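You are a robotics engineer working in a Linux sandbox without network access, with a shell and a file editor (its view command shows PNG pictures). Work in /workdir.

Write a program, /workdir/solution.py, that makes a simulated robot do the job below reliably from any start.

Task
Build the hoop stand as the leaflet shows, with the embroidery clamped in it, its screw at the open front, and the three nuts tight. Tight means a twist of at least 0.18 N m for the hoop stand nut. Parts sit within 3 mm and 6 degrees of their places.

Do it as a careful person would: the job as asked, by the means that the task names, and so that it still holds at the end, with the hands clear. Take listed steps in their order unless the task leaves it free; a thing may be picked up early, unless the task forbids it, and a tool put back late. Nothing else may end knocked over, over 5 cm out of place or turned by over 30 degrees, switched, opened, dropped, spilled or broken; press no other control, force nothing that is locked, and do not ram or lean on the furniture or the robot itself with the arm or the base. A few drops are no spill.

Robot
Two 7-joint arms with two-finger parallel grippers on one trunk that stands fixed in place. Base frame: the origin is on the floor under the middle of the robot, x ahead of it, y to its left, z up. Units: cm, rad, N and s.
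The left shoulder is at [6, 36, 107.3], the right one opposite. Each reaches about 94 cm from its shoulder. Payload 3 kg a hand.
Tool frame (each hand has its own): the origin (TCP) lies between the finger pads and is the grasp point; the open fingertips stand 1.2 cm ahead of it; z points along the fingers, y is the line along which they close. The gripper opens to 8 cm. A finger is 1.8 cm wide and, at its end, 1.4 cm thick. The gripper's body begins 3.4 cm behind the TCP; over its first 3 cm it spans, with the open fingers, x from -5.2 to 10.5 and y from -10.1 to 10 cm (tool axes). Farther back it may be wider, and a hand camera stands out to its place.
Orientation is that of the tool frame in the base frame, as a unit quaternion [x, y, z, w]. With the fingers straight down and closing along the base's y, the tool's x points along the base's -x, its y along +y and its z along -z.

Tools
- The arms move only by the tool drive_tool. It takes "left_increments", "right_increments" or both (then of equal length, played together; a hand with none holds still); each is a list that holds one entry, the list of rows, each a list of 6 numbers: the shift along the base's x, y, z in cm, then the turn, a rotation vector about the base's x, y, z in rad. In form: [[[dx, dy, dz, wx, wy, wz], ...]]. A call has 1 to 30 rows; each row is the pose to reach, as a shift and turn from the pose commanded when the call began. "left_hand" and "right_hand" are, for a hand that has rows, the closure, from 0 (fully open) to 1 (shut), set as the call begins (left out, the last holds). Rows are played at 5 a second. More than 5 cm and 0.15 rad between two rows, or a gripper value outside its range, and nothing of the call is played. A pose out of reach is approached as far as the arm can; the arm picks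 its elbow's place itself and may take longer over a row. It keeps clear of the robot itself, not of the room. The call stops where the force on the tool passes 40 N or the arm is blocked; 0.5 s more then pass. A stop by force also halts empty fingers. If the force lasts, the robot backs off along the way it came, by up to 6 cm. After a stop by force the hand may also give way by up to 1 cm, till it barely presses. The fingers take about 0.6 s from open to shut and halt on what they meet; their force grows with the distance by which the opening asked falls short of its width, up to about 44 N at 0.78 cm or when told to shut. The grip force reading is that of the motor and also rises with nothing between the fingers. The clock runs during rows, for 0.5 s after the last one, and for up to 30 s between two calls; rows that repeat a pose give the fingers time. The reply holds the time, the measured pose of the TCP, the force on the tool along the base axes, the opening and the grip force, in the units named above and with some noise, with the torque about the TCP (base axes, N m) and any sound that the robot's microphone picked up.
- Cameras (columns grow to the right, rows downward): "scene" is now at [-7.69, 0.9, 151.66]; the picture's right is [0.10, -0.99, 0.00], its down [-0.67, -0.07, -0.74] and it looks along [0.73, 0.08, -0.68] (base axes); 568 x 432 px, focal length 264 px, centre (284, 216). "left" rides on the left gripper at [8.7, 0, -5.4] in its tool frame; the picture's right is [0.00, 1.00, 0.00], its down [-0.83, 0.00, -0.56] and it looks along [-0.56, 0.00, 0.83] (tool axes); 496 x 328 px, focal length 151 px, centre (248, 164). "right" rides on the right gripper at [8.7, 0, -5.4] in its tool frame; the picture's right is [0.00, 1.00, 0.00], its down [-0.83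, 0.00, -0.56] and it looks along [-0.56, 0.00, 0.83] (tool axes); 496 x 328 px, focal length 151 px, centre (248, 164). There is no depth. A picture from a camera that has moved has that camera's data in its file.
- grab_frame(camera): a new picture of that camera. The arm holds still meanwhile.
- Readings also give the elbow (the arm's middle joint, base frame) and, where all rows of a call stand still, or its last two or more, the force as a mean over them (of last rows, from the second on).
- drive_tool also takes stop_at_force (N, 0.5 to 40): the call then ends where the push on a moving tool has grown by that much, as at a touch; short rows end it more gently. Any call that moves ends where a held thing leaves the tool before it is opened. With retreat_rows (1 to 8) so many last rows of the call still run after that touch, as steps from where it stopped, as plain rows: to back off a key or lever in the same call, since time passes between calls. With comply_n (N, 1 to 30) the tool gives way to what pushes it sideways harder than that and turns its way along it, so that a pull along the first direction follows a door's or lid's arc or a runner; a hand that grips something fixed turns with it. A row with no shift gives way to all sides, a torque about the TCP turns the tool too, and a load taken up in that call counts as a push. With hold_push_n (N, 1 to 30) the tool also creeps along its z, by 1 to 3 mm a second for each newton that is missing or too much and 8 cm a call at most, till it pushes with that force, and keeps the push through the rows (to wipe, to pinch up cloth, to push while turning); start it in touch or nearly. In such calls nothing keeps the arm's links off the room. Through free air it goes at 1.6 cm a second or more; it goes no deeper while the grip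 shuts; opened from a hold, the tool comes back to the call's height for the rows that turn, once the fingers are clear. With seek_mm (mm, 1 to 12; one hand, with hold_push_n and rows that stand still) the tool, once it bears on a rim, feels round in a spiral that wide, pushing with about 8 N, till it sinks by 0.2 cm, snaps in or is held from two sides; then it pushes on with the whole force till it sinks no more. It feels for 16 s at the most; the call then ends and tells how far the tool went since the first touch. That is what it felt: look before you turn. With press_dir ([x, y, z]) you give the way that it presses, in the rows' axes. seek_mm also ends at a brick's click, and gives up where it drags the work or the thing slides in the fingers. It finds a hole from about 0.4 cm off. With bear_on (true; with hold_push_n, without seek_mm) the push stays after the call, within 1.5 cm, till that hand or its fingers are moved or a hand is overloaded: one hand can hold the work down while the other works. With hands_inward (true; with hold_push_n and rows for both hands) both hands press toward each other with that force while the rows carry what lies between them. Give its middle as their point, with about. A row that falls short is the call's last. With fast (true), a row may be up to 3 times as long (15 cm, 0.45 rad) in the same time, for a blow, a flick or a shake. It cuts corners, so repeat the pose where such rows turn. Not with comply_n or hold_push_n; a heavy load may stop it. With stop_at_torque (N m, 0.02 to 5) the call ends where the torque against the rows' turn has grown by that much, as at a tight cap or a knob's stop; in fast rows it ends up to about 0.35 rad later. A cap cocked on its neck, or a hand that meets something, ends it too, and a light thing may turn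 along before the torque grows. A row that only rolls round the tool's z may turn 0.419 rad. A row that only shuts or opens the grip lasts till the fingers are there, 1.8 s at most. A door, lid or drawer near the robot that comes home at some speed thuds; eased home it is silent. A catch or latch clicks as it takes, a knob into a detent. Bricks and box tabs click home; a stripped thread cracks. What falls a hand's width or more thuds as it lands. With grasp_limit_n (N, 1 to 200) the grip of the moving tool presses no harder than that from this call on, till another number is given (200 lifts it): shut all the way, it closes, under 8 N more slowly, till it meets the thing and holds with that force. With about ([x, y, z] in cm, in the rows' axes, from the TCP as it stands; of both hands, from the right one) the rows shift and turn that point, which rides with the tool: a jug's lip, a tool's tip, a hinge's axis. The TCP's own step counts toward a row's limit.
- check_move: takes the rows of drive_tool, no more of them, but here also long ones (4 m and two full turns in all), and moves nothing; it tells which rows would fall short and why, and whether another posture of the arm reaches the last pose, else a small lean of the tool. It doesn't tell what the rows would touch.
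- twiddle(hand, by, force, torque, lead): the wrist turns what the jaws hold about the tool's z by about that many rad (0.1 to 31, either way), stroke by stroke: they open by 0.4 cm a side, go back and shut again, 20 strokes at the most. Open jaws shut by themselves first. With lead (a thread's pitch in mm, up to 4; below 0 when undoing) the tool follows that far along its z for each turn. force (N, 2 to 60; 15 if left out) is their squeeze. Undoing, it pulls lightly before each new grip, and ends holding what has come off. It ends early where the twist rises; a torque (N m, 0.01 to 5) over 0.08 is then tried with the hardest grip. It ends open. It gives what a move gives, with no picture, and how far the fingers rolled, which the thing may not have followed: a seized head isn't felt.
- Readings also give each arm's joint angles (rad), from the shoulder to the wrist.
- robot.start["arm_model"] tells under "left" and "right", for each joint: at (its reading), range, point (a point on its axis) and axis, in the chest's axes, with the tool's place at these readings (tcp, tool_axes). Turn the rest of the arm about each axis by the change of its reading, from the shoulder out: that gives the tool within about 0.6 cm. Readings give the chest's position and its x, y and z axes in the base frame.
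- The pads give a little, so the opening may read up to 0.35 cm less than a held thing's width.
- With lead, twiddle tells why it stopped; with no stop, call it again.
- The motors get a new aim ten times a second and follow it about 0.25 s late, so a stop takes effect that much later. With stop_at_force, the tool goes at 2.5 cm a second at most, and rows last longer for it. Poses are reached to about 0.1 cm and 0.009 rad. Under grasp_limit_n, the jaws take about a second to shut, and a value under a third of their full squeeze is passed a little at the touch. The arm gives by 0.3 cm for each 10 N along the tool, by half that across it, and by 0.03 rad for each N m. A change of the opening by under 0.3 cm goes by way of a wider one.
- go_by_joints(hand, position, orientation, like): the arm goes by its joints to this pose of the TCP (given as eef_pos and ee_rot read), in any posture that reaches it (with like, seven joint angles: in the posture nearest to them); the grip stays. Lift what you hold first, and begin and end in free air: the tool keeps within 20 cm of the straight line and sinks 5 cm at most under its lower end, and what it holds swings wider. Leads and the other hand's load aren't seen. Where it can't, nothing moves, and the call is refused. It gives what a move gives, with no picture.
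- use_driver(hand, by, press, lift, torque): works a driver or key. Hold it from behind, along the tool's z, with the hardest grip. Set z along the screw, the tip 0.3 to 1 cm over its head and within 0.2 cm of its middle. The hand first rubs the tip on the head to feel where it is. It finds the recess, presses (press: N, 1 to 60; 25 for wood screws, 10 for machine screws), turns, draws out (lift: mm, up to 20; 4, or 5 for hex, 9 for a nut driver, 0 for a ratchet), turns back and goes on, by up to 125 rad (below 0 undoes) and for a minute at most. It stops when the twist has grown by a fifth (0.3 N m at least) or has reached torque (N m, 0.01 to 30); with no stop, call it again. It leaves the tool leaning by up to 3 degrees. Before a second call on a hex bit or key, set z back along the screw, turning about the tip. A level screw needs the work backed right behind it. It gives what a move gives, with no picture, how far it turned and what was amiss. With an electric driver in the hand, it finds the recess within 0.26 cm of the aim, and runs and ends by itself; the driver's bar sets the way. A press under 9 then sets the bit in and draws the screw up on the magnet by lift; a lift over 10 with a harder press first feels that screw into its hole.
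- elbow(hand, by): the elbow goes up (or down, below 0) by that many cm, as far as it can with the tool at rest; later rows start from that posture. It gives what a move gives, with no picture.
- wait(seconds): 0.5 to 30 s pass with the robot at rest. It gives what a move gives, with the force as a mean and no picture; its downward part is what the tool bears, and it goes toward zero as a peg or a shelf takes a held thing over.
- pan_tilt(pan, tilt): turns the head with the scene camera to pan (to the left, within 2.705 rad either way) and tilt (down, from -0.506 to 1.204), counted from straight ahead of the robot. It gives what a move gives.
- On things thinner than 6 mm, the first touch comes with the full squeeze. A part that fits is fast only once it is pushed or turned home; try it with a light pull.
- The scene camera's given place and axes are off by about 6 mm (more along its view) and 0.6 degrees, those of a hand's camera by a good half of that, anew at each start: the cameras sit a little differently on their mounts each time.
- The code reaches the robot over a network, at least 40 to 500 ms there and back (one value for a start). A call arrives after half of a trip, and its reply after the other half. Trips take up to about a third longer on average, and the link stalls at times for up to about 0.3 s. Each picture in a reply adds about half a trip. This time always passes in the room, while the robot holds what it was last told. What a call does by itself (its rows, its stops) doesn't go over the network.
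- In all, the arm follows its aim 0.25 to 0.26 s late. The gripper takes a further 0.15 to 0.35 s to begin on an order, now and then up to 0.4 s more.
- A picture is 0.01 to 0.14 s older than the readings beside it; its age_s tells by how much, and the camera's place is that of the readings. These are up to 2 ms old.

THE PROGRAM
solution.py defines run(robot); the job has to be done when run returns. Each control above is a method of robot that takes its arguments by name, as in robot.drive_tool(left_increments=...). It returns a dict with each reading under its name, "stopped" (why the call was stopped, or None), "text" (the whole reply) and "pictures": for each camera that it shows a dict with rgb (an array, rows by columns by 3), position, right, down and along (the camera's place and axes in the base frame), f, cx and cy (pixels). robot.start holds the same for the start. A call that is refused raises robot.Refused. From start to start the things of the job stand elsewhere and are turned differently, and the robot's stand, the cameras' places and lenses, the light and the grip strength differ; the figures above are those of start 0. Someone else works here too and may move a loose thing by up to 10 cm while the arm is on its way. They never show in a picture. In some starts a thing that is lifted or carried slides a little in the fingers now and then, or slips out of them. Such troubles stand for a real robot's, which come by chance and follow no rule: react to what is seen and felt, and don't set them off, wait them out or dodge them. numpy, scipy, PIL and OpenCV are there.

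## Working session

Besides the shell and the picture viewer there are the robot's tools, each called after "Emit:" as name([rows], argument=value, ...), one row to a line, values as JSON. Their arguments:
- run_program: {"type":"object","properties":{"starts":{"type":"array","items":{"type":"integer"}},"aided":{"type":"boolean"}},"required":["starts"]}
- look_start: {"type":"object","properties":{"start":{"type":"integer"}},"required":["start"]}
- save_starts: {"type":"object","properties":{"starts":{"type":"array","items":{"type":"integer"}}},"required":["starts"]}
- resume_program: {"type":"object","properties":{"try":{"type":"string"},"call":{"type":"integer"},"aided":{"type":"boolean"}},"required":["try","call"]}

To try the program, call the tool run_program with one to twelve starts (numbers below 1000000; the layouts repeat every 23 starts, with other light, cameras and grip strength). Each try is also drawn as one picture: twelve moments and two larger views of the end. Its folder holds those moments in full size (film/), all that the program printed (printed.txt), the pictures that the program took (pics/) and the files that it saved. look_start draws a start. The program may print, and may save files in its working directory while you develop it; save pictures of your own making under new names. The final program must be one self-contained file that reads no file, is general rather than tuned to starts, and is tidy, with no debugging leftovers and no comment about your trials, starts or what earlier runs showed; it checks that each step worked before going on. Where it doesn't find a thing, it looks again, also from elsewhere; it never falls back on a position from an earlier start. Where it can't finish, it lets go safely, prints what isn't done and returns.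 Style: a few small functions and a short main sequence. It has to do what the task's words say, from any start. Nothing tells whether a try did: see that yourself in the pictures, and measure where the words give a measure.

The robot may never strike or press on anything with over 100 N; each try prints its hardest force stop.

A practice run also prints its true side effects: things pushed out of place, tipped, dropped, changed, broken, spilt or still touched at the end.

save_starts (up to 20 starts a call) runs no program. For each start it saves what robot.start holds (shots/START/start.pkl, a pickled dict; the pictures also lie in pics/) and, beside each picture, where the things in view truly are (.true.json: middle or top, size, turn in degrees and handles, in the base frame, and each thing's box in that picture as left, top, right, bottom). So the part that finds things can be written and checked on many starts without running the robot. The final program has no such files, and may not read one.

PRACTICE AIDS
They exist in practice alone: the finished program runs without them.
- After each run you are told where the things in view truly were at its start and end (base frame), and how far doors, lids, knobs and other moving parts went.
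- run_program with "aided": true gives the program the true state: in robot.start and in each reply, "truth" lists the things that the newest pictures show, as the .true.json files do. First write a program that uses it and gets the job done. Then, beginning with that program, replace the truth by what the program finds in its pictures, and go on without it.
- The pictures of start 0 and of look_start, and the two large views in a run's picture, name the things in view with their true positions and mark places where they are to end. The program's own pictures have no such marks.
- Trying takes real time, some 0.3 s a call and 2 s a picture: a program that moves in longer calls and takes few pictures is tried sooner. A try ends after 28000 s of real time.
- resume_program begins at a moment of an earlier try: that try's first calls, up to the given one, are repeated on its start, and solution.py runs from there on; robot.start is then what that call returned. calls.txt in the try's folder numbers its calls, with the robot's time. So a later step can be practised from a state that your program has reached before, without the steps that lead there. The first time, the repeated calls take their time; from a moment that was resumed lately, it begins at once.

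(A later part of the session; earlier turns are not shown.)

```bash
cd /workdir && ls && wc -l src/* && cat src/a_model.py src/b_arm.py
```

```text
build.sh
cal0.py
dev_log.py
dev_rec.py
dv.py
ed.py
ex11.py
lib0.py
meas.py
mos.py
old
pics
rec.py
runs
shots
show.py
solution.py
src
start0
t1.py
t2.py
t3.py
t4.py
t5.py
t6.py
t7.py
t8.py
t9.py
tab.py
top.py
  221 src/a_model.py
  116 src/b_arm.py
  129 src/c_view.py
  219 src/d_find.py
  228 src/e_plan.py
  425 src/f_job.py
 1338 total
"""Builds the hoop stand in the leaflet's order: pins, reels, legs, seat ring, hoop, discs, nuts.

Lengths are in cm and angles in rad. A pose is a 4 x 4 matrix in the robot's base frame.
"""
import functools
import itertools
from dataclasses import dataclass

import cv2
import numpy as np
from numpy.linalg import inv, norm
from scipy.optimize import least_squares
from scipy.spatial.transform import Rotation

TABLE, FELT, PEG = 74.0, 75.0, 75.6    # heights that parts rest at
UP = np.array([0.0, 0.0, 1.0])


class Setback(Exception):
    """A step went wrong in a way that a new look and another try may mend."""


# ---------------------------------------------------------------- geometry

def pose(x=0.0, y=0.0, z=0.0, yaw=0.0, pitch=0.0, roll=0.0):
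    """One pose, or an array of poses where the arguments are arrays."""
    values = np.stack(np.broadcast_arrays(x, y, z, yaw, pitch, roll), -1).astype(float)
    flat = values.reshape(-1, 6)
    poses = np.tile(np.eye(4), (len(flat), 1, 1))
    poses[:, :3, :3] = Rotation.from_euler("ZYX", flat[:, 3:]).as_matrix()
    poses[:, :3, 3] = flat[:, :3]
    return poses.reshape(values.shape[:-1] + (4, 4))


def moved(poses, points):
    return points @ np.swapaxes(poses[..., :3, :3], -1, -2) + poses[..., None, :3, 3]


def raised(poses, height):
    return pose(z=height) @ poses


def distance(a, b):
    return norm(a[..., :3, 3] - b[..., :3, 3], axis=-1)


def heading(vectors):
    return np.arctan2(vectors[..., 1], vectors[..., 0])


def wrapped(angle, period=2 * np.pi):
    return (angle + period / 2) % period - period / 2


@dataclass(frozen=True)
class Prism:
    """An upright prism: a rectangle (half sizes) grown by a radius, perhaps with a round bore."""
    radius: float
    bottom: float
    top: float
    at: tuple = (0.0, 0.0)
    half: tuple = (0.0, 0.0)
    bore: float = 0.0

    def gap(self, points):
        """About the distance of the points from the prism; negative inside it."""
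        x, y = (np.abs(points[..., k] - self.at[k]) - self.half[k] for k in (0, 1))
        out = np.hypot(np.maximum(x, 0), np.maximum(y, 0)) + np.minimum(np.maximum(x, y), 0)
        side = np.maximum(out - self.radius, self.bore - out) if self.bore else out - self.radius
        return np.maximum(side, np.maximum(self.bottom - points[..., 2], points[..., 2] - self.top))

    def rim(self, spacing, inner=False):
        """Points round the prism at height 0, with the normals of its wall there."""
        radius = self.bore if inner else self.radius
        points, normals = [], []
        for k, signs in enumerate([(1, 1), (-1, 1), (-1, -1), (1, -1)]):
            corner = np.multiply(self.half, signs)
            count = int(radius * np.pi / 2 / spacing) + (1 if any(self.half) else 3)
            angles = list((k + (np.arange(count) + 0.5) / count) * np.pi / 2)
            centres = [corner] * count
            count = int(np.ceil(2 * self.half[k % 2] / spacing))
            angles += [(k + 1) * np.pi / 2] * count
            centres += [corner * (1 - (2 * n + 1) / count * np.eye(2)[k % 2]) for n in range(count)]
            normals += [(np.cos(a), np.sin(a), 0) for a in angles]
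            points += [(*(centre + self.at), 0) for centre in centres]
        normals = np.array(normals)
        return points + radius * normals, -normals if inner else normals


def round_about(radius, centre=(0.0, 0.0), first=0.0):
    angles = first + np.radians([0, 120, 240])
    return [(centre[0] + radius * np.cos(a), centre[1] + radius * np.sin(a)) for a in angles]


# ---------------------------------------------------------------- the kit

@dataclass(frozen=True, eq=False)
class Kind:
    """A kind of part. Its frame lies in the middle of its foot, with z along its axis."""
    name: str
    count: int
    body: tuple
    holes: tuple = ()
    colours: tuple = ()     # the first is the one that it is sought by
    level: float = 0.0      # the height of the section that it is sought by
    signs: tuple = ()       # colours, weights and prisms that it is sought by instead
    folds: int = 0          # its symmetry about z; 0 if it is round
    width: float = 0.0      # where it is gripped
    offset: float = 0.0     # of the grip from the axis
    tips: float = 0.0       # height of the fingertips over its foot
    entry: float = 0.0      # how far it slides down into its place
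    drop: float = 0.0       # the last piece of that way, which it falls by itself
    rolls: bool = False     # it may lie on its side
    homes: tuple = ()       # where the board's racks hold it

    @property
    def height(self):
        return max(prism.top for prism in self.body)

    @property
    def radius(self):
        return max(norm(prism.at) + norm(prism.half) + prism.radius for prism in self.body)


RING_CENTRE = (-2.07, 0.0)
MORTISES = round_about(8.8, RING_CENTRE)
PIN_HOLES = [(6.7, 9.0), (6.7, -9.0)]
REEL = dict(body=(Prism(1.38, 0, 0.2), Prism(1.31, 0.2, 3.6), Prism(1.38, 3.6, 3.8)),
            holes=(Prism(0.37, 0, 3.8),), level=1.5, width=2.6, tips=1.2, entry=4.7, rolls=True)

PLATE = (Prism(1.31, 0.25, 2, half=(7.6, 9.7)),)
SOCKETS = (*(Prism(0.04, 0.5, 2, at, (0.68, 0.68)) for at in MORTISES),
           *(Prism(0.32, 0.5, 2, at) for at in PIN_HOLES))
SEAT, BOSSES = (Prism(7.98, 0, 1, bore=6.3),), tuple(Prism(1, 0, 2.35, at) for at in round_about(8.8))
RIM, SCREW = (Prism(7.6, 0, 1.4, bore=6.85),), (Prism(0.25, 0.5, 1.0, (-8.4, -0.6), (0, 1.35)),)

BASE = Kind("base", 1, PLATE, SOCKETS, ("pale wood", "walnut"), level=1.95, folds=1,
            signs=(("pale wood", 1, PLATE), ("pale wood", -0.5, SOCKETS)))
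PIN = Kind("pin", 2, (Prism(0.29, 0.1, 6.05), Prism(0.1, 0, 6.2)), (), ("brass", "glare"),
           level=4.0, width=0.6, tips=3.7, entry=1.5, rolls=True, homes=((-10.5, -19.2), (-10.5, -23.2)))
PURPLE = Kind("purple reel", 1, colours=("purple", "white"), **REEL)
BLUE = Kind("blue reel", 1, colours=("blue", "white"), **REEL)
LEG = Kind("leg", 3, (Prism(0.05, 0, 1.3, half=(0.63, 0.63)), Prism(0.1, 1.3, 9.3, half=(0.9, 0.9)),
                      Prism(0.25, 9.3, 13.25)), (), ("walnut", "steel"),
           level=6.0, folds=4, width=0.5, tips=9.7, entry=1.3, rolls=True,
           homes=((-10.5, 23.5), (-10.5, 28.5), (-10.5, 33.5)))
RING = Kind("seat ring", 1, SEAT + BOSSES, tuple(Prism(0.37, 0, 2.35, boss.at) for boss in BOSSES), ("wood",),
            level=0.95, signs=(("pale wood", 0.5, SEAT), ("wood", 0.5, SEAT), ("wood", 0.5, BOSSES)),
            folds=3, width=1.7, offset=7.15, tips=0.15, entry=3.95)
HOOP = Kind("hoop", 1, RIM + SCREW, (), ("wood", "steel"),
            level=0.6, signs=(("white", 1, (Prism(6.85, 0, 1),)), ("steel", 0.5, SCREW)),
            folds=1, width=0.75, offset=7.22, tips=0.4, entry=1.4)
DISC = Kind("disc", 3, (Prism(1.77, 0.06, 0.88),), (Prism(0.35, 0, 0.88),), ("walnut",),
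            level=0.85, width=3.6, tips=-0.15, entry=1.6, drop=0.4)
NUT = Kind("nut", 3, (Prism(0.7, 0, 0.4), Prism(1.27, 0.4, 1.36)), (Prism(0.28, 0, 1.36),), ("brass", "glare"),
           level=1.0, width=2.6, tips=0.3, entry=0.15)

KINDS = [BASE, HOOP, RING, LEG, PURPLE, BLUE, PIN, DISC, NUT]
STEPS = [*((PIN, pose(*at, 0.5)) for at in PIN_HOLES),
         (PURPLE, pose(*PIN_HOLES[0], 2.0)), (BLUE, pose(*PIN_HOLES[1], 2.0)),
         *((LEG, pose(*at, 0.7)) for at in MORTISES),
         (RING, pose(*RING_CENTRE, 10.0)), (HOOP, pose(*RING_CENTRE, 10.97)),
         *((DISC, pose(*at, 12.35)) for at in MORTISES),
         *((NUT, pose(*at, 13.8)) for at in MORTISES)]
NUT_HOME, LEAD = 13.25, 0.1 / (2 * np.pi)   # a tight nut's height on the base, and its way down for each rad
SNUG, TIGHT, AMPLE = 0.08, 0.2, 0.26        # twists on a nut, N m

# The felt board with all that stands fixed on and round it.
BOARD = Kind("board", 1, (
    Prism(0, -9, -1, half=(60, 90)),                                            # table
    Prism(0, -1, 0, half=(16.5, 39.0)),                                         # felt and rim
    Prism(0, 0, 1.4, (-10.5, 28.5), (1.8, 7.0)),                                # rack of the legs
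    Prism(0, 0, 1.4, (-10.5, -21.2), (1.2, 3.0)),                               # rack of the pins
    *(Prism(1.0, 0, 1.2, (-10.5, y)) for y in (3.6, 10.2, 16.8)),               # pegs of the discs
    *(Prism(1.3, 0, 0.8, at) for at in round_about(7.05, (4.4, 25.5), np.pi)),  # rests of the ring
    *(Prism(0, -1, top, (27.2 + back, 7.9), (10, 22.5))
      for back, top in ((0, 5), (2, 10), (4, 15), (6, 20), (8, 26))),           # leaflet
    Prism(0, -9, 90, (0, 70), (90, 10))))                                       # wall

# Sections of a finger: place along the tool's z, half width, inner and outer face from the opening.
FINGER = [(1.2, 0.9, 0.0, 1.4), (-0.8, 0.9, 0.0, 1.5), (-3.4, 1.1, 1.0, 3.0)]


@dataclass(eq=False)
class Thing:
    kind: Kind
    pose: np.ndarray
    slot: np.ndarray = None     # its pose on the base, once it is built in
    twist: float = 0.0          # N m that a nut has been drawn to


def without(things, *left_out):
    return [thing for thing in things if thing not in left_out]


def gap(points, things, far=3.0):
    """The distance of each point from the nearest of the things, if that is less than far."""
    flat = points.reshape(-1, 3).astype(np.float32)
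    least = np.full(len(flat), far, np.float32)
    for thing in things:
        local = moved(inv(thing.pose).astype(np.float32), flat)
        for prism in thing.kind.body:
            near = np.flatnonzero((local[:, 2] < prism.top + far)
                                  & (np.abs(local[:, 1] - prism.at[1]) < prism.half[1] + prism.radius + far))
            least[near] = np.minimum(least[near], prism.gap(local[near]))
    return least.reshape(points.shape[:-1])


@functools.cache
def hull(kind):
    """Points all over the surface of a kind of part."""
    return np.concatenate([prism.rim(1.2)[0] + UP * z for prism in kind.body
                           for z in np.linspace(prism.bottom, prism.top, int((prism.top - prism.bottom) / 1.2) + 2)])


def lies(where):
    return abs(where[2, 2]) < 0.6


def middle(thing):
    return moved(thing.pose, UP[None] * thing.kind.height / 2)[0]


# ---------------------------------------------------------------- arms

DOWN = np.diag([-1.0, 1.0, -1.0, 1.0])


def tool(x, y, z, yaw=0.0, tilt=0.0):
    """A pose of the tool with the fingers down, leaning away from the camera by tilt."""
    return pose(x, y, z, yaw, -np.asarray(tilt)) @ DOWN


class Arm:
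    def __init__(self, robot, name):
        self.robot, self.name = robot, name
        self.side = 1 if name == "left" else -1
        self.shoulder = np.array([6.0, 36.0 * self.side, 107.3])
        self.rest = tool(54, 36 * self.side, 104)
        self.mount, self.views = np.eye(4), []
        self.load = self.hold = None    # what the fingers hold, and its pose in the tool's frame
        self.read(robot.wait(seconds=0.5))

    def read(self, reply):
        self.pose = pose(*reply[self.name + "_eef_pos"])
        self.pose[:3, :3] = Rotation.from_quat(reply[self.name + "_ee_rot"]).as_matrix()
        self.width = reply[self.name + "_width"]
        self.force = np.array(reply[self.name + "_ft_force"])
        self.twist = reply[self.name + "_wrist_torque"][2]
        self.elbow = np.array(reply[self.name + "_elbow"])
        return reply["stopped"]

    def coordinates(self, poses):
        """Position, yaw, pitch and roll, with the yaw counted as the wrist can turn to it."""
        turns = (poses @ DOWN)[..., :3, :3]
        angles = Rotation.from_matrix(turns.reshape(-1, 3, 3)).as_euler("ZYX").reshape(turns.shape[:-1])
        middle = heading(poses[..., :3, 3] - self.shoulder) - self.side * np.pi / 4
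        angles[..., 0] = middle + wrapped(angles[..., 0] - middle)
        return np.concatenate([poses[..., :3, 3], angles], -1)

    def turn(self, poses):
        """How far the wrist is turned from the middle of its range."""
        bearing = heading(poses[..., :3, 3] - self.shoulder)
        return wrapped(heading(poses[..., :3, 1]) - np.pi / 2 - bearing + self.side * np.pi / 4)

    def between(self, corners, step, turn):
        """The poses along a path, at most a step and a turn apart, without its first corner."""
        poses = []
        for a, b in itertools.pairwise(self.coordinates(np.array(corners))):
            count = int(max(norm((b - a)[:3]) / step, norm((b - a)[3:]) / turn)) + 1
            poses.extend(pose(*np.linspace(a, b, count + 1)[1:].T) @ DOWN)
        return poses

    def rows(self, poses):
        poses = np.array(poses)
        turns = Rotation.from_matrix(poses[:, :3, :3] @ self.pose[:3, :3].T).as_rotvec()
        return {self.name + "_increments": [np.c_[poses[:, :3, 3] - self.pose[:3, 3], turns].tolist()]}

    def drive(self, poses, opening=None, **options):
        if opening is not None:
            options[self.name + "_hand"] = float(np.clip(1 - opening / 8, 0, 1))
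        return self.read(self.robot.drive_tool(**self.rows(poses), **options))

    def move(self, *corners, step=3.0, turn=0.14, **options):
        """Goes along the corners and comes to rest. Tells why it was stopped, if it was."""
        poses = self.between([self.pose] + [c for c in corners for _ in range(2)], step, turn)
        for part in np.array_split(np.array(poses), len(poses) // 22 + 1):
            stopped = self.drive([*part, part[-1]], **options)
            if stopped:
                self.drive([self.pose] * 2)
                return stopped
        return None

    def settle(self, goal, point=(0.0, 0.0, 0.0)):
        """Goes to a pose and corrects it till this point of the tool's frame is right in place."""
        self.move(goal, step=0.5, stop_at_force=6)
        for _ in range(4):
            DBG('settle', moved(goal - self.pose, np.array([point]))[0])
            if norm(moved(goal - self.pose, np.array([point]))) < 0.04:
                break
            self.drive([goal] * 2)

    def grip(self, opening):
        self.drive([self.pose] * 4, opening)

    def feel(self, times):
        """The mean of the downward pull on the hand and of the twist about the upright."""
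        felt = []
        for _ in range(times):
            self.read(self.robot.wait(seconds=0.5))
            felt.append((-self.force[2], self.twist))
        DBG('feel', np.round(felt, 2).T.tolist())
        return np.mean(felt, 0)

    def look(self):
        picture = self.robot.grab_frame(camera=self.name)["pictures"][self.name]
        self.views.append(View(picture, self.pose, self.width, self.mount))
        return self.views[-1]

    def posture(self, poses):
        """For poses of the tool: how much reach is to spare (cm), and points in the wrist and forearm."""
        along = poses[..., :3, 2]
        flange = poses[..., :3, 3] - 20.7 * along
        out = flange - self.shoulder
        out = out - along * (out * along).sum(-1, keepdims=True)
        out /= norm(out, axis=-1, keepdims=True)
        wrist = flange - 8.8 * out
        span = wrist - self.shoulder
        length, bearing = norm(span, axis=-1), heading(span)
        dip = np.arccos(np.minimum((length ** 2 + 477) / (78.6 * length), 1)) - np.arcsin(span[..., 2] / length) + 0.21
        ahead = np.stack([np.cos(bearing), np.sin(bearing), 0 * bearing], -1)
        bend = np.pi / 2 - dip - np.arctan2((along * ahead).sum(-1), -along[..., 2])
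        turn = np.abs(self.turn(poses))
        spare = np.min([71.3 - length, length - 33, 10 * (bend + 0.35 - 0.1 * self.side), 10 * (2.75 - turn)], 0)
        forearm = ahead * np.cos(dip)[..., None] - UP * np.sin(dip)[..., None]
        across = np.cross(along, out)
        return spare, np.stack([flange, wrist, wrist + 7 * across, wrist - 7 * across, wrist - 9 * forearm], -2)
```

```bash
cd /workdir && cat src/c_view.py src/d_find.py
```

```text
# ---------------------------------------------------------------- pictures

# Ranges of log(red / green), log(blue / green) and log(green), all counted from the felt's.
COLOURS = {
    "pale wood": [(0.36, 0.7), (-0.33, 0.05), (0.15, 2)],
    "wood": [(0.38, 0.7), (-0.7, -0.05), (-0.3, 2)],
    "walnut": [(0.36, 0.85), (-0.4, 0.22), (-3, 0.2)],
    "brass": [(0.15, 0.9), (-4, -0.38), (-2, 2)],
    "glare": [(0.15, 0.7), (-0.6, 0.3), (0.3, 3)],
    "steel": [(0.17, 0.39), (0.02, 0.4), (-1, 2)],
    "white": [(0.17, 0.39), (0.02, 0.4), (0.0, 2)],
    "purple": [(0.4, 1.2), (0.5, 2), (-3, 1)],
    "blue": [(-0.6, 0.25), (0.45, 2), (-3, 1)],
}


class View:
    """A picture of a hand camera. Its mount is the camera's true pose in its stated one."""

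    def __init__(self, picture, hand, opening, mount):
        self.rgb = picture["rgb"].astype(np.float32)
        self.stated = pose(*picture["position"])
        axes = np.c_[picture["right"], picture["down"], picture["along"]]
        self.stated[:3, :3] = Rotation.from_matrix(axes).as_matrix()
        self.focal, self.centre = picture["f"], np.array([picture["cx"], picture["cy"]]) - 0.5
        self.camera = self.stated @ mount
        self.open = self.unhidden(hand, opening)
        red, green, blue = cv2.split(cv2.GaussianBlur(self.rgb, (0, 0), 1) + 1)
        self.felt = ((green > 1.15 * red) & (green > 1.03 * blue)) * self.open
        felt = np.median(self.rgb[self.felt > 0], 0) if self.felt.sum() > 300 else np.array([67, 88, 72])
        self.even = ((self.rgb + 3) / (felt + 3)).astype(np.float32)
        self.shares = {}

    def share(self, *colours):
        """From 0 to 1 for each pixel: how well it has one of these colours."""
        for colour in set(colours) - set(self.shares):
            red, green, blue = cv2.split(np.log(cv2.GaussianBlur(self.even, (0, 0), 0.6)))
            inside = [np.minimum(value - low, high - value) / soft for value, (low, high), soft
                      in zip((red - green, blue - green, green), COLOURS[colour], (0.08, 0.12, 0.4))]
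            self.shares[colour] = np.clip(np.min(inside, 0) + 0.5, 0, 1) * self.open
        return np.max([self.shares[colour] for colour in colours], 0)

    def unhidden(self, hand, opening):
        """1 where the gripper does not hide the scene."""
        mask = np.ones(self.rgb.shape[:2], np.float32)
        pieces = [[(x, y, z) for x in (-2, 2) for y in (-11, 11) for z in (-3.7, -6)]]
        for side, (a, b) in itertools.product((-1, 1), itertools.pairwise(FINGER)):
            pieces.append([(x, side * (opening / 2 + y), z) for z, half, *across in (a, b)
                           for x in (-half, half) for y in across])
        for piece in pieces:
            corners = self.pixels(moved(hand, np.array(piece))).round().astype(np.int32)
            cv2.fillConvexPoly(mask, cv2.convexHull(corners), 0)
        return cv2.erode(mask, np.ones((5, 5)))

    def pixels(self, points):
        local = (points - self.camera[:3, 3]) @ self.camera[:3, :3]
        return self.centre + self.focal * local[..., :2] / np.maximum(local[..., 2:], 0.05)

    def ground(self, pixels, height):
        """Where the rays of these pixels meet a level plane."""
        rays = np.c_[(pixels - self.centre) / self.focal, np.ones(len(pixels))] @ self.camera[:3, :3].T
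        return self.camera[:3, 3] + rays * (height - self.camera[2, 3]) / rays[:, 2:]

    def grain(self, points):
        """The length that one pixel covers on a level surface at these points."""
        rays = points - self.camera[:3, 3]
        return (rays ** 2).sum(-1) / np.maximum(-rays[..., 2], 1) / self.focal


def sample(image, pixels, how=cv2.INTER_LINEAR):
    return cv2.remap(image, pixels.astype(np.float32), None, how)


def level_grid(frame, half, step, height=0.0):
    x, y = np.meshgrid(*(np.arange(-h, h, step) for h in half), indexing="ij")
    return moved(frame, np.stack([x, y, np.full_like(x, height)], -1))


def felt_matches(views, board, window):
    """For each pair of views, the pixels that show the same fibres of the felt."""
    step, half = 0.1, 12
    grid = level_grid(board, (20, 42), step)
    textures, usable = [], []
    for view in views:
        pixels = view.pixels(grid)
        grey = sample(np.log(view.rgb.sum(-1) + 10), pixels, cv2.INTER_CUBIC)
        textures.append(cv2.GaussianBlur(grey, (0, 0), 1.2) - cv2.GaussianBlur(grey, (0, 0), 4))
        felt = (sample(view.felt, pixels) > 0.5) & (view.grain(grid) < 0.3)
        usable.append(cv2.blur(felt.astype(np.float32), (2 * half + 9,) * 2) > 0.995)
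    wide = half + window
    for a, b in itertools.combinations(range(len(views)), 2):
        here, there = [], []
        for i, j in wide + 16 * np.argwhere((usable[a] & usable[b])[wide:-wide:16, wide:-wide:16]):
            match = cv2.matchTemplate(textures[b][i - wide:i + wide + 1, j - wide:j + wide + 1],
                                      textures[a][i - half:i + half + 1, j - half:j + half + 1],
                                      cv2.TM_CCOEFF_NORMED)
            u, v = np.unravel_index(match.argmax(), match.shape)
            if match[u, v] > 0.55 and 0 < min(u, v) and max(u, v) < 2 * window:
                shift = np.array([u + vertex(*match[u - 1:u + 2, v]), v + vertex(*match[u, v - 1:v + 2])])
                here.append(grid[i, j])
                there.append(grid[i, j] + board[:3, :2] @ (shift - window) * step)
        if here:
            yield views[a], views[a].pixels(np.array(here)), views[b], views[b].pixels(np.array(there))


def vertex(before, peak, after):
    """Where between three samples their parabola has its top."""
    return np.clip((after - before) / (2 * (2 * peak - before - after) + 1e-9), -1, 1)


def calibrate(views, board):
    """Finds the camera mount under which all views agree about the felt, and gives it to them."""
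    def mismatch(values):
        for view in views:
            view.camera = view.stated @ pose(*values)
        return np.concatenate([a.ground(p, FELT) - b.ground(q, FELT) for a, p, b, q in pairs])[:, :2].ravel()

    values = np.zeros(6)
    for window in (22, 6, 3):
        pairs = list(felt_matches(views, board, window))
        if sum(len(pair[1]) for pair in pairs) < 40:
            raise Setback("too little felt was seen to check the camera")
        for loss in ("soft_l1", "cauchy"):
            values = least_squares(mismatch, values, loss=loss, f_scale=0.03).x
        left = mismatch(values)
    DBG('cal', len(left) // 2, np.median(np.abs(left)).round(4), values.round(4))
    return pose(*values)


# ---------------------------------------------------------------- finding things

@functools.cache
def edges(kind):
    """Samples of the level edges: points, normals of the wall, and +1 on top or -1 below."""
    spacing = 0.35 if kind.radius > 5 else 0.15
    found = []
    for prism in (prism for prism in kind.body if prism.radius + prism.half[0] > 0.2):
        for inner in (False, True)[:1 + bool(prism.bore)]:
            points, normals = prism.rim(spacing, inner)
            found += [(points + UP * prism.top, normals, 1), (points + UP * prism.bottom, normals, -1)]
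    for hole in kind.holes:
        points, normals = hole.rim(0.15)
        found.append((points + UP * hole.top, -normals, 1))
    return [np.concatenate(part) for part in zip(*((p, n, np.full(len(p), f)) for p, n, f in found))]


def outline(thing, view, others):
    """The edges of a thing that a view shows: points in its frame, and outward normals in the picture."""
    eye = moved(inv(thing.pose), view.camera[None, :3, 3])[0]
    points, normals, faces = edges(thing.kind)
    rays = (eye - points) / norm(eye - points, axis=1, keepdims=True)
    wall, lid = (rays * normals).sum(1), rays[:, 2] * faces
    shown = (lid > 0.1) | (wall > 0.3)
    outward = np.where(lid[:, None] > 0.1, normals, UP * faces[:, None])
    found = [(points[shown], np.cross(UP, normals[shown]), outward[shown])]
    for prism in thing.kind.body:
        rim, normals = prism.rim(prism.radius / 30)
        facing = ((eye - rim) * normals).sum(1) > 0
        heights = np.arange(prism.bottom + 0.2, prism.top - 0.1, 0.15)[:, None]
        for k in np.flatnonzero(facing != np.roll(facing, 1)):
            side = np.cross(eye - rim[k], UP)
            side *= np.sign(side[:2] @ (rim[k, :2] - prism.at)) / norm(side)
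            found.append((rim[k] + UP * heights, UP + 0 * heights, side + 0 * heights))
    points, along, outward = (np.concatenate(part) for part in zip(*found))
    pixels, along, outward = (view.pixels(moved(thing.pose, points + 0.01 * d)) for d in (0, along, outward))
    normals = (along - pixels) @ [[0, 1], [-1, 0]]
    normals *= (np.sign((normals * (outward - pixels)).sum(1)) / (norm(normals, axis=1) + 1e-9))[:, None]
    rays = moved(thing.pose, points[:, None] + (eye - points)[:, None] * np.linspace(0.08, 0.85, 24)[:, None] ** 2)
    clear = gap(rays, [thing, *others], far=0.0).min(1) > -0.02
    clear &= sample(view.open, pixels[None] + 3 * normals * [[[1]], [[-1]]]).min(0) > 0.9
    return points[clear], normals[clear]


def nearest_edges(view, colours, pixels, normals, span):
    """How far along each normal the picture has an edge of such a colour, and how clear that is."""
    steps = np.arange(-span - 2, span + 2.1, 0.5)
    lines = pixels[:, None] + normals[:, None] * steps[:, None]
    tones = sample(view.even, lines, cv2.INTER_CUBIC) @ [[0.15, 1, 0], [0.15, -1, -0.7], [0.1, 0, 0.7]]
    slope = norm(tones[:, 5:-1] - tones[:, 2:-4] + tones[:, 4:-2] - tones[:, 1:-5], axis=-1)
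    slope /= 2 * tones[..., 0].mean(1, keepdims=True) + 0.2
    own = sample(view.share(*colours), lines)
    peak = slope[:, 1:-1]
    worth = peak * (peak >= np.maximum(slope[:, :-2], slope[:, 2:])) * (own[:, :-8] + 0.03) * (1 - 0.6 * own[:, 8:])
    worth *= 1 - 0.4 * (steps[4:-4] / span) ** 2
    rows, best = np.arange(len(lines)), worth.argmax(1)
    shift = steps[best + 4] + 0.5 * vertex(*(slope[rows, best + k] for k in range(3)))
    return shift, np.clip(worth[rows, best] / 0.1 - 0.2, 0, 1)


def fit(thing, views, others, play, frame=None, search=0.6):
    """Fits the thing's outline to the pictures. Returns its pose and the share of the outline that agrees.

    play says how freely it may shift along and turn about the frame's axes, in the order of pose().
    """
    frame = thing.pose if frame is None else frame
    rest, play, values = inv(frame) @ thing.pose, np.array(play, float), np.zeros(6)
    for stage, reach in enumerate(search * np.array([1, 0.7, 0.4, 0.2, 0.1])):
        now = Thing(thing.kind, frame @ pose(*values * play) @ rest)
        if stage in (0, 2):
            outlines = [(view, *outline(now, view, others)) for view in views]
        seen = []
        for view, points, normals in outlines:
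            if len(points) > 5:
                pixels = view.pixels(moved(now.pose, points))
                span = int(np.clip(reach * view.focal / distance(view.camera, now.pose) + 1, 2, 16))
                shift, worth = nearest_edges(view, thing.kind.colours, pixels, normals, span)
                seen.append((view, points, normals, pixels + normals * shift[:, None], worth, span + 0 * worth))
        if not seen:
            return thing.pose, 0.0
        worth, span = (np.concatenate([entry[k] for entry in seen]) for k in (4, 5))
        for softness in (0.6, 0.4, 0.25, 0.25):
            trials = frame @ pose(*((values + 1e-3 * np.eye(7, 6, -1)) * play).T) @ rest
            errors = np.concatenate([((view.pixels(moved(trials, points)) - found) * normals).sum(-1)
                                     for view, points, normals, found, *_ in seen], 1)
            slopes = (errors[1:] - errors[0]) / 1e-3
            weighted = slopes * 0.5 * worth / (1 + (errors[0] / (softness * span)) ** 2)
            values -= np.linalg.solve(weighted @ slopes.T + np.eye(6), weighted @ errors[0] + values)
    DBGFIT(locals())
    return frame @ pose(*values * play) @ rest, float((worth * (np.abs(errors[0]) < 1)).sum() / (len(worth) + 8))


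def consensus(views, grid, image):
    """The mean of what the views show at the points of a grid, the sharper ones counting more."""
    total = weight = 1e-3
    for view in views:
        pixels, sharpness = view.pixels(grid), view.grain(grid) ** -2
        total = total + sharpness * sample(image(view), pixels)
        weight = weight + sharpness * sample(view.open, pixels)
    return (total / (weight + 0.05)).astype(np.float32)


def find_board(views):
    grid = level_grid(pose(78, 0, FELT), (35, 70), 0.2)
    felt = (consensus(views, grid, lambda view: view.felt) > 0.35).astype(np.uint8)
    points = grid[cv2.morphologyEx(felt, cv2.MORPH_OPEN, np.ones((7, 7))) > 0]
    if len(points) < 1000:
        raise Setback("the felt board is not in sight")
    (x, y), _, angle = cv2.minAreaRect(points[:, :2].astype(np.float32))
    return Thing(BOARD, pose(x, y, FELT, wrapped(np.radians(angle), np.pi / 2)))


def guesses(kind, views, board, rest):
    """Likely poses of things of a kind that rest in this way (a pose over the board's middle)."""
    step, lying = 0.2, lies(rest)
    level = rest[2, 3] + rest[2, 2] * kind.level
    grid = level_grid(board @ pose(-2, 2), (22, 54), step, level)
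    folds = 1 if lying else kind.folds
    yaws = np.arange(0, 2 * np.pi / folds - 0.01, np.radians(7.5)) if folds else [0.0]
    size = round((kind.height / 2 if lying else kind.radius) / step) + 5.49
    patch = level_grid(pose(step / 2, step / 2), (size * step, size * step), step, level)
    scores = np.zeros((len(yaws), *grid.shape[:2]), np.float32)
    for colour, weight, prisms in kind.signs or [(kind.colours[0], 1, kind.body)]:
        votes = np.maximum(consensus(views, grid, lambda view: view.share(colour) - view.felt), 0)
        for score, yaw in zip(scores, yaws):
            local = moved(inv(pose(yaw=yaw) @ rest), patch)
            gaps = np.min([prism.gap(local) for prism in prisms], 0)
            inside, around = gaps <= 0, (gaps > 0.3) & (gaps < 0.9)
            score += weight * cv2.filter2D(votes, -1, inside / inside.sum() - around / around.sum())
    best, turn = scores.max(0), scores.argmax(0)
    peaks = np.argwhere((best == cv2.dilate(best, np.ones((13, 13)))) & (best > 0.15))
    peaks = sorted(map(tuple, peaks), key=lambda peak: -best[peak])[:2 * kind.count]
    return [pose(*grid[peak][:2], FELT, heading(board[:2, 0]) + yaws[turn[peak]]) @ rest for peak in peaks]


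def nearest_views(views, point, count=5):
    showing = [view for view in views if sample(view.open, view.pixels(point[None, None]))[0, 0] > 0.5]
    return sorted(showing, key=lambda view: view.grain(point))[:count]


def thickness(kind):
    """The height of the axis of a part that lies on its side."""
    return max(prism.half[0] + prism.radius for prism in kind.body)


def rested(thing, board):
    """The thing's pose set level on the surface that it is nearly on, if there is one."""
    kind, where = thing.kind, thing.pose
    if lies(where):
        turn, lift = pose(yaw=heading(where[:3, 2]), pitch=np.pi / 2), thickness(kind)
    else:
        turn, lift = pose(yaw=heading(where[:3, 0])), kind.height / 2
    x, y, z = middle(thing)
    on_board = gap(np.array([x, y, FELT - 0.5]), [board]) < 0
    floors = [FELT, FELT + 2] + [PEG] * (kind is DISC) if on_board else [TABLE]
    floor = min(floors, key=lambda floor: abs(z - lift - floor))
    if kind is RING or z - lift - floor > 0.33 or turn[:3, 2] @ where[:3, 2] < np.cos(0.3 / kind.radius):
        return where
    return pose(x, y, floor + lift) @ turn @ pose(z=-kind.height / 2)


def track(thing, views, things, search=0.3):
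    """Corrects the pose of a thing from pictures. Tells whether they show it about there.

    One picture tells the distance of a small thing poorly, so there only a clear difference counts.
    """
    kind = thing.kind
    play = [search, search, 0.01, 0.05 if kind.folds or lies(thing.pose) else 0, 0, 0]
    if kind is RING:
        play[2], play[4], play[5] = 0.1, 0.02, 0.02
    where, support = fit(thing, views, without(things, thing), play, pose(*middle(thing)), search)
    doubt = 1.5 * views[0].grain(middle(thing)) if len(views) == 1 and kind.radius < 5 else 0
    DBG('track', thing, where, support)
    if support > 0.45 and distance(where, thing.pose) > doubt:
        thing.pose = where
    return support > 0.45


def is_gone(thing, view):
    """Whether a view shows bare felt where a thing should be."""
    pixels = view.pixels(moved(thing.pose, hull(thing.kind)))[None]
    shown, bare = sample(view.open, pixels), sample(cv2.erode(view.felt, np.ones((5, 5))), pixels)
    DBG('gone', thing, shown.mean(), bare.mean(), distance(view.camera, thing.pose))
    return distance(view.camera, thing.pose) < 50 * thing.kind.width and bare.mean() > 0.1 + 0.3 * shown.mean()


def find(kind, count, views, known, hints, riders=()):
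    """Up to so many things of a kind, apart from the known ones, of which the board is the first.

    hints are the poses to try first; riders are parts built onto the thing, which hide some of it.
    """
    board, found = known[0].pose, []
    rests = [pose(z=floor + 0.4 * (kind in (RING, DISC))) for floor in (0, 2)]
    if kind.rolls:
        rests[1:1] = [pose(-kind.height / 2, 0, floor + thickness(kind), pitch=np.pi / 2) for floor in (0, -1, 2)]
    first = hints + [board @ pose(*home) for home in kind.homes]
    for batch in itertools.chain([first], (guesses(kind, views, board, rest) for rest in rests)):
        rated = []
        for where in batch:
            thing, lean = Thing(kind, where), 0.1 if kind.offset else 0.02
            play = (0.5, 0.5, 0.01 if batch is first else 0.7, 0.1 if kind.folds or lies(where) else 0, lean, lean)
            for search in (0.5 if batch is first else 1.2, 0.4):
                near = nearest_views(views, middle(thing))
                others = known + found + [Thing(rider.kind, thing.pose @ rider.slot) for rider in riders]
                thing.pose, support = fit(thing, near, others, play, pose(*middle(thing)), search)
            thing.pose = rested(thing, known[0])
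            rated.append((support, thing, near, others))
        for support, thing, near, others in sorted(rated, key=lambda entry: -entry[0]):
            core = moved(thing.pose, hull(kind))
            DBG('guess', thing, thing.pose, support)
            if support > 0.55 and np.mean(gap(core, known + found) < -0.3) < 0.15 \
                    and all(norm(middle(thing) - middle(other)) > 1 for other in known[1:] + found):
                track(thing, near, others)
                found.append(thing)
            if len(found) == count:
                return found
    return found
```

```bash
cd /workdir && cat src/e_plan.py
```

```text
# ---------------------------------------------------------------- planning

TILTS = 0.15 * np.arange(-7, 8)
TURNS = np.radians(np.arange(0, 360, 15))


@functools.cache
def hand_shape(opening):
    """Points on the gripper, and how much a distance counts at each. The fingertips may come closest."""
    fingers = [(x, side * (opening / 2 + y), z) for side in (-1, 1) for x in (-0.9, 0, 0.9)
               for z, *across in ((0.7, 0, 0.7, 1.4), (-0.7, 0, 1.5), (-2.1, 0.5, 2.3)) for y in across]
    body = list(itertools.product((-2.2, -0.7, 0.7, 2.2), np.linspace(-10.3, 10.3, 16), (-3.5,)))
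    body += itertools.product((-2.4, 2.4), np.linspace(-10.3, 10.3, 14), (-5.5, -7.5, -9.5))
    body += itertools.product((-4.4, 0, 4.4), (-3, -1, 1, 3), (-11.3, -14))
    body += itertools.product((-2.4, 2.4), (-9.3, -7, -5, 5, 7, 9.3), (-12, -15))
    body += itertools.product((-5.2, -3.7), (-1.5, 0, 1.5), (-4.8, -8))
    body += [(x, y, z) for x, z in ((7.7, -5.8), (9.5, -4.5), (10.3, -5.6), (10.9, -6.8), (9.5, -8.2), (6, -8), (4, -9))
             for y in (-1.3, 0, 1.3)]
    return np.array(fingers + body), np.array([1.0] * len(fingers) + [0.6] * len(body))


def ease(arm, poses, opening, things):
    """How easily the arm takes these poses among the things: 1 with room to spare, below 0 not at all."""
    spare, joints = arm.posture(poses)
    rating = np.minimum(spare / 3, 1)
    within = rating > 0
    points, worth = hand_shape(round(opening, 1))
    room = np.minimum((gap(moved(poses[within], points), things) * worth).min(-1),
                      (gap(joints[within], things, far=8).min(-1) - 5.2) / 2)
    rating[within] = np.minimum(rating[within], (room - 0.3) / 0.5)
    return rating


def route(arm, start, goal, things, opening, load=None):
    """The corners of a free way up, across and down to the goal, or None. load: points that the tool carries."""
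    def is_free(corners, room):
        poses = np.array(arm.between(corners, 1.2, 0.1))
        points, _ = hand_shape(round(opening, 1))
        points = points if load is None else np.concatenate([points, load])
        return ease(arm, poses, opening, things).min() > 0 and gap(moved(poses, points), things).min() > room

    def drawn_in(where):
        out = (where[:3, 3] - arm.shoulder) * (1, 1, 0)
        return pose(*out * (min(64 / norm(out), 1) - 1)) @ where

    for detour in (False, True):
        for height in np.arange(min(start[2, 3], goal[2, 3]), 116, 2.0):
            up, over = (raised(end, max(height - end[2, 3], 0)) for end in (start, goal))
            across = [up, drawn_in(up), drawn_in(over), over] if detour else [up, over]
            if is_free(across, 2.0) and is_free([start, up], 0.2) and is_free([over, goal], 0.2):
                return across + [goal]
    return None


def grasps(kind):
    """The tool's poses in a part's frame, by side of the part, tilt and turn."""
    sides = np.array([-1, 1] if kind.offset else [0])[:, None, None]
    tilts = TILTS[:, None]
    heights = kind.tips + 1.2 * np.cos(tilts) + 0.9 * np.abs(np.sin(tilts))
    return pose(yaw=TURNS) @ tool(0, sides * kind.offset, heights, 0, tilts)


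def grasp_at(kind, where, grasp):
    """The tool's pose for a grasp, raised where the fingertips would meet what the part lies on."""
    if lies(where):
        return raised(where @ grasp, max(0.6, 1.6 - thickness(kind)))
    on_peg = abs(where[2, 3] - PEG) < 0.1
    return raised(where @ grasp, 0 if on_peg else max(0.2 - kind.tips, 0))


def ready(poses):
    """Where the hand looks from before it closes in, and where it draws back to."""
    return raised(poses, 2.2) @ pose(z=-4)


def opening_for(kind):
    return kind.width + 1.8


def ease_at_part(arm, poses, kind, where, things):
    """How easily the open hand gets to these poses at a part and away again."""
    things = things + [Thing(kind, where)]
    rating = np.where((np.abs(poses[..., 2, 1]) < 0.2) & (poses[..., 2, 2] < -0.45), 1.0, -1.0)
    for stop in (poses, ready(poses), raised(poses, 2.2)):
        left = rating > 0
        if left.any():
            rating[left] = np.minimum(rating[left], ease(arm, stop[left], opening_for(kind), things))
    return rating


def merit(arm, poses, kind, where, things):
    """Like ease_at_part, but lower for a leaning hand and a twisted wrist, and -inf where it cannot be done."""
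    rating = ease_at_part(arm, poses, kind, where, things)
    lean, twist = np.arccos(np.clip(-poses[..., 2, 2], -1, 1)), np.abs(arm.turn(poses) - arm.side * np.pi / 4)
    return np.where(rating > 0, np.sqrt(np.abs(rating)) - 0.15 * lean - 0.03 * twist, -np.inf)


def alike(kind):
    """The steps of TURNS after which a part looks the same."""
    return np.arange(0, len(TURNS), len(TURNS) // kind.folds if kind.folds else 1)


def hover(kind, target):
    return raised(target, kind.entry + (2.6 if kind is HOOP else 1.5))


def plan_grasp(arms, part, things):
    """The best grasp of a part where it is: its merit, the arm and the grasp."""
    local = grasps(part.kind).reshape(-1, 4, 4)
    tools = grasp_at(part.kind, part.pose, local)
    merits = np.array([merit(arm, tools, part.kind, part.pose, without(things, part)) for arm in arms])
    hand, best = np.unravel_index(merits.argmax(), merits.shape)
    return merits.max(), arms[hand], local[best]


def plan_move(arms, part, goal, things, least=0.0):
    """An arm, the part's pose and a grasp with which it can be taken from there to the goal, or None."""
    kind, local, others, options = part.kind, grasps(part.kind), without(things, part), []
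    either_end = lies(part.pose) and kind.rolls and not kind.folds
    for arm in arms:
        puts = merit(arm, raised(goal @ local, kind.drop), kind, goal, others)
        puts = np.array([np.roll(puts, -step, -1) for step in alike(kind)])
        for where in [part.pose] + [part.pose @ pose(z=kind.height, pitch=np.pi)] * int(either_end):
            total = merit(arm, grasp_at(kind, where, local), kind, where, others) + puts.max(0)
            options += [(total[at], arm, where, local[at], TURNS[alike(kind)[puts.argmax(0)[at]]])
                        for at in map(tuple, np.argwhere(total > least))]
    for _, arm, where, grasp, turn in sorted(options, key=lambda option: -option[0])[:12]:
        take = grasp_at(kind, where, grasp)
        load = moved(inv(take) @ where, hull(kind))
        put = goal @ pose(yaw=turn) @ inv(where) @ take
        way = route(arm, ready(take), hover(kind, put), others, kind.width, load)
        if way and route(arm, arm.pose, ready(take), things, opening_for(kind)):
            DBG('plan', arm, take, put, _)
            return arm, where, grasp
    return None


def plan_put(arm, goal, things):
    """The goal turned so that the arm can set its load there as it holds it."""
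    kind = arm.load.kind
    goals = goal @ pose(yaw=TURNS[alike(kind)])
    for lift in (kind.drop, 0.8):
        merits = merit(arm, raised(goals @ inv(arm.hold), lift), kind, goal, things)
        if merits.max() > -np.inf:
            return goals[merits.argmax()]
    raise Setback(f"the place for the {kind.name} is out of reach")


def fixtures(board):
    return Thing(Kind("fixtures", 1, BOARD.body[2:]), board.pose)


def free_spots(part, goal, things):
    """Free places on the felt where a part can wait on its way to the goal, the best first."""
    kind = part.kind
    points = level_grid(things[0].pose, (15 - kind.radius, 37.5 - kind.radius), 1.0).reshape(-1, 3)
    yaws = heading(goal[:3, 0]) + np.radians([0, 60, -60, 105, -105] if kind.offset else [0])
    spots = pose(*points.T, yaws[:, None]).reshape(-1, 4, 4)
    room = gap(moved(spots, hull(kind)), [fixtures(things[0])] + without(things[1:], part)).min(-1)
    worth = room - 0.03 * distance(spots, part.pose) - 0.06 * distance(spots, goal) - 0.05 * spots[:, 0, 3]
    chosen = []
    for spot in spots[room > 0.9][np.argsort(-worth[room > 0.9])]:
        if all(distance(spot, other) > 3.5 or spot[:3, 0] @ other[:3, 0] < 0.9 for other in chosen):
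            chosen.append(spot)
    return chosen[:30]


def remoteness(arms, points):
    return np.min([norm((points - arm.shoulder)[..., :2], axis=-1) for arm in arms], 0)


def side_grips(arms, base, way, things):
    """Poses of both shut hands beside the base from which they can go along the way, or None."""
    quarters = round(heading(base.pose[:3, 0]) / (np.pi / 2))
    frame, half = base.pose @ pose(yaw=-quarters * np.pi / 2), (8.9 if quarters % 2 else 11)
    stops = pose(*way[[0, len(way) // 2, -1]].T)[:, None]
    for along in (-5.5, -7, -3, 0):
        hands = []
        for arm in arms:
            tools = np.concatenate([frame @ tool(along, arm.side * (half + out), 1.9, yaw, TILTS[3:-3])
                                    for yaw, out in ((0, 2.3), (-arm.side * np.pi / 2, 1.8), (np.pi, 2.3))])
            rating = ease(arm, stops @ tools, 0, things).min(0)
            if rating.max() > 0:
                hands.append(tools[np.argmax((rating > 0) * (rating - tools[:, 2, 2]))])
        if len(hands) == 2:
            return hands
    return None


def plan_slide(arms, base, holes, things):
    """How to slide the base so that these holes, and less urgently the legs' holes, are within easy reach.

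    Returns the cost, the shift, the two hands' poses and the points that all this sweeps over.
    """
    shifts = level_grid(pose(-7), (10, 14), 0.5).reshape(-1, 3)
    now, later = (remoteness(arms, moved(base.pose, np.array([(*at, 0) for at in group])) + shifts[:, None]).max(1)
                  for group in (holes, MORTISES))
    costs = np.maximum(now, 84) + 0.5 * np.maximum(later, 84) + np.abs(shifts) @ (0.05, 0.2, 0) + shifts.any(1)
    apart = [fixtures(things[0])] + [thing for thing in without(things[1:], base) if thing.slot is None]
    rim = moved(base.pose, hull(BASE))
    needed = np.minimum(gap(rim, apart) - 0.05, 0.7)
    for index in np.argsort(costs):
        way = np.linspace(0, 1, int(norm(shifts[index]) / 1.5) + 2)[:, None] * shifts[index]
        if not way.any():
            return costs[index], None, None, None
        hands = (gap(rim + way[:, None], apart) >= needed).all() and side_grips(arms, base, way, things)
        if hands:
            swept = np.concatenate([rim, *moved(np.array(hands), hand_shape(0)[0])]) + way[:, None]
            return costs[index], shifts[index], hands, swept.reshape(-1, 3)


def plan_strokes(arms, nut, things):
    """The arm, its grasp of a nut where a stroke begins, and the angle of a stroke."""
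    where, options = pose(*nut.pose[:2, 3], FELT + NUT_HOME), []
    for arm in arms:
        local = grasps(NUT)[0]
        ratings = ease_at_part(arm, where @ local, NUT, where, without(things, nut))
        for tilt, first, count in itertools.product(range(len(TILTS)), range(len(TURNS)), range(2, 11)):
            least = ratings[tilt, first - np.arange(count + 1)].min()
            if least > 0:
                facing = np.cos(TURNS[first] - count * TURNS[1] / 2)
                worth = np.log(count) + np.log(least + 0.2) - 1.5 * abs(TILTS[tilt]) + 0.05 * facing
                options.append((worth, arm, local[tilt, first], count * TURNS[1]))
    if not options:
        raise Setback("a nut is out of reach")
    return max(options, key=lambda option: option[0])[1:]
```

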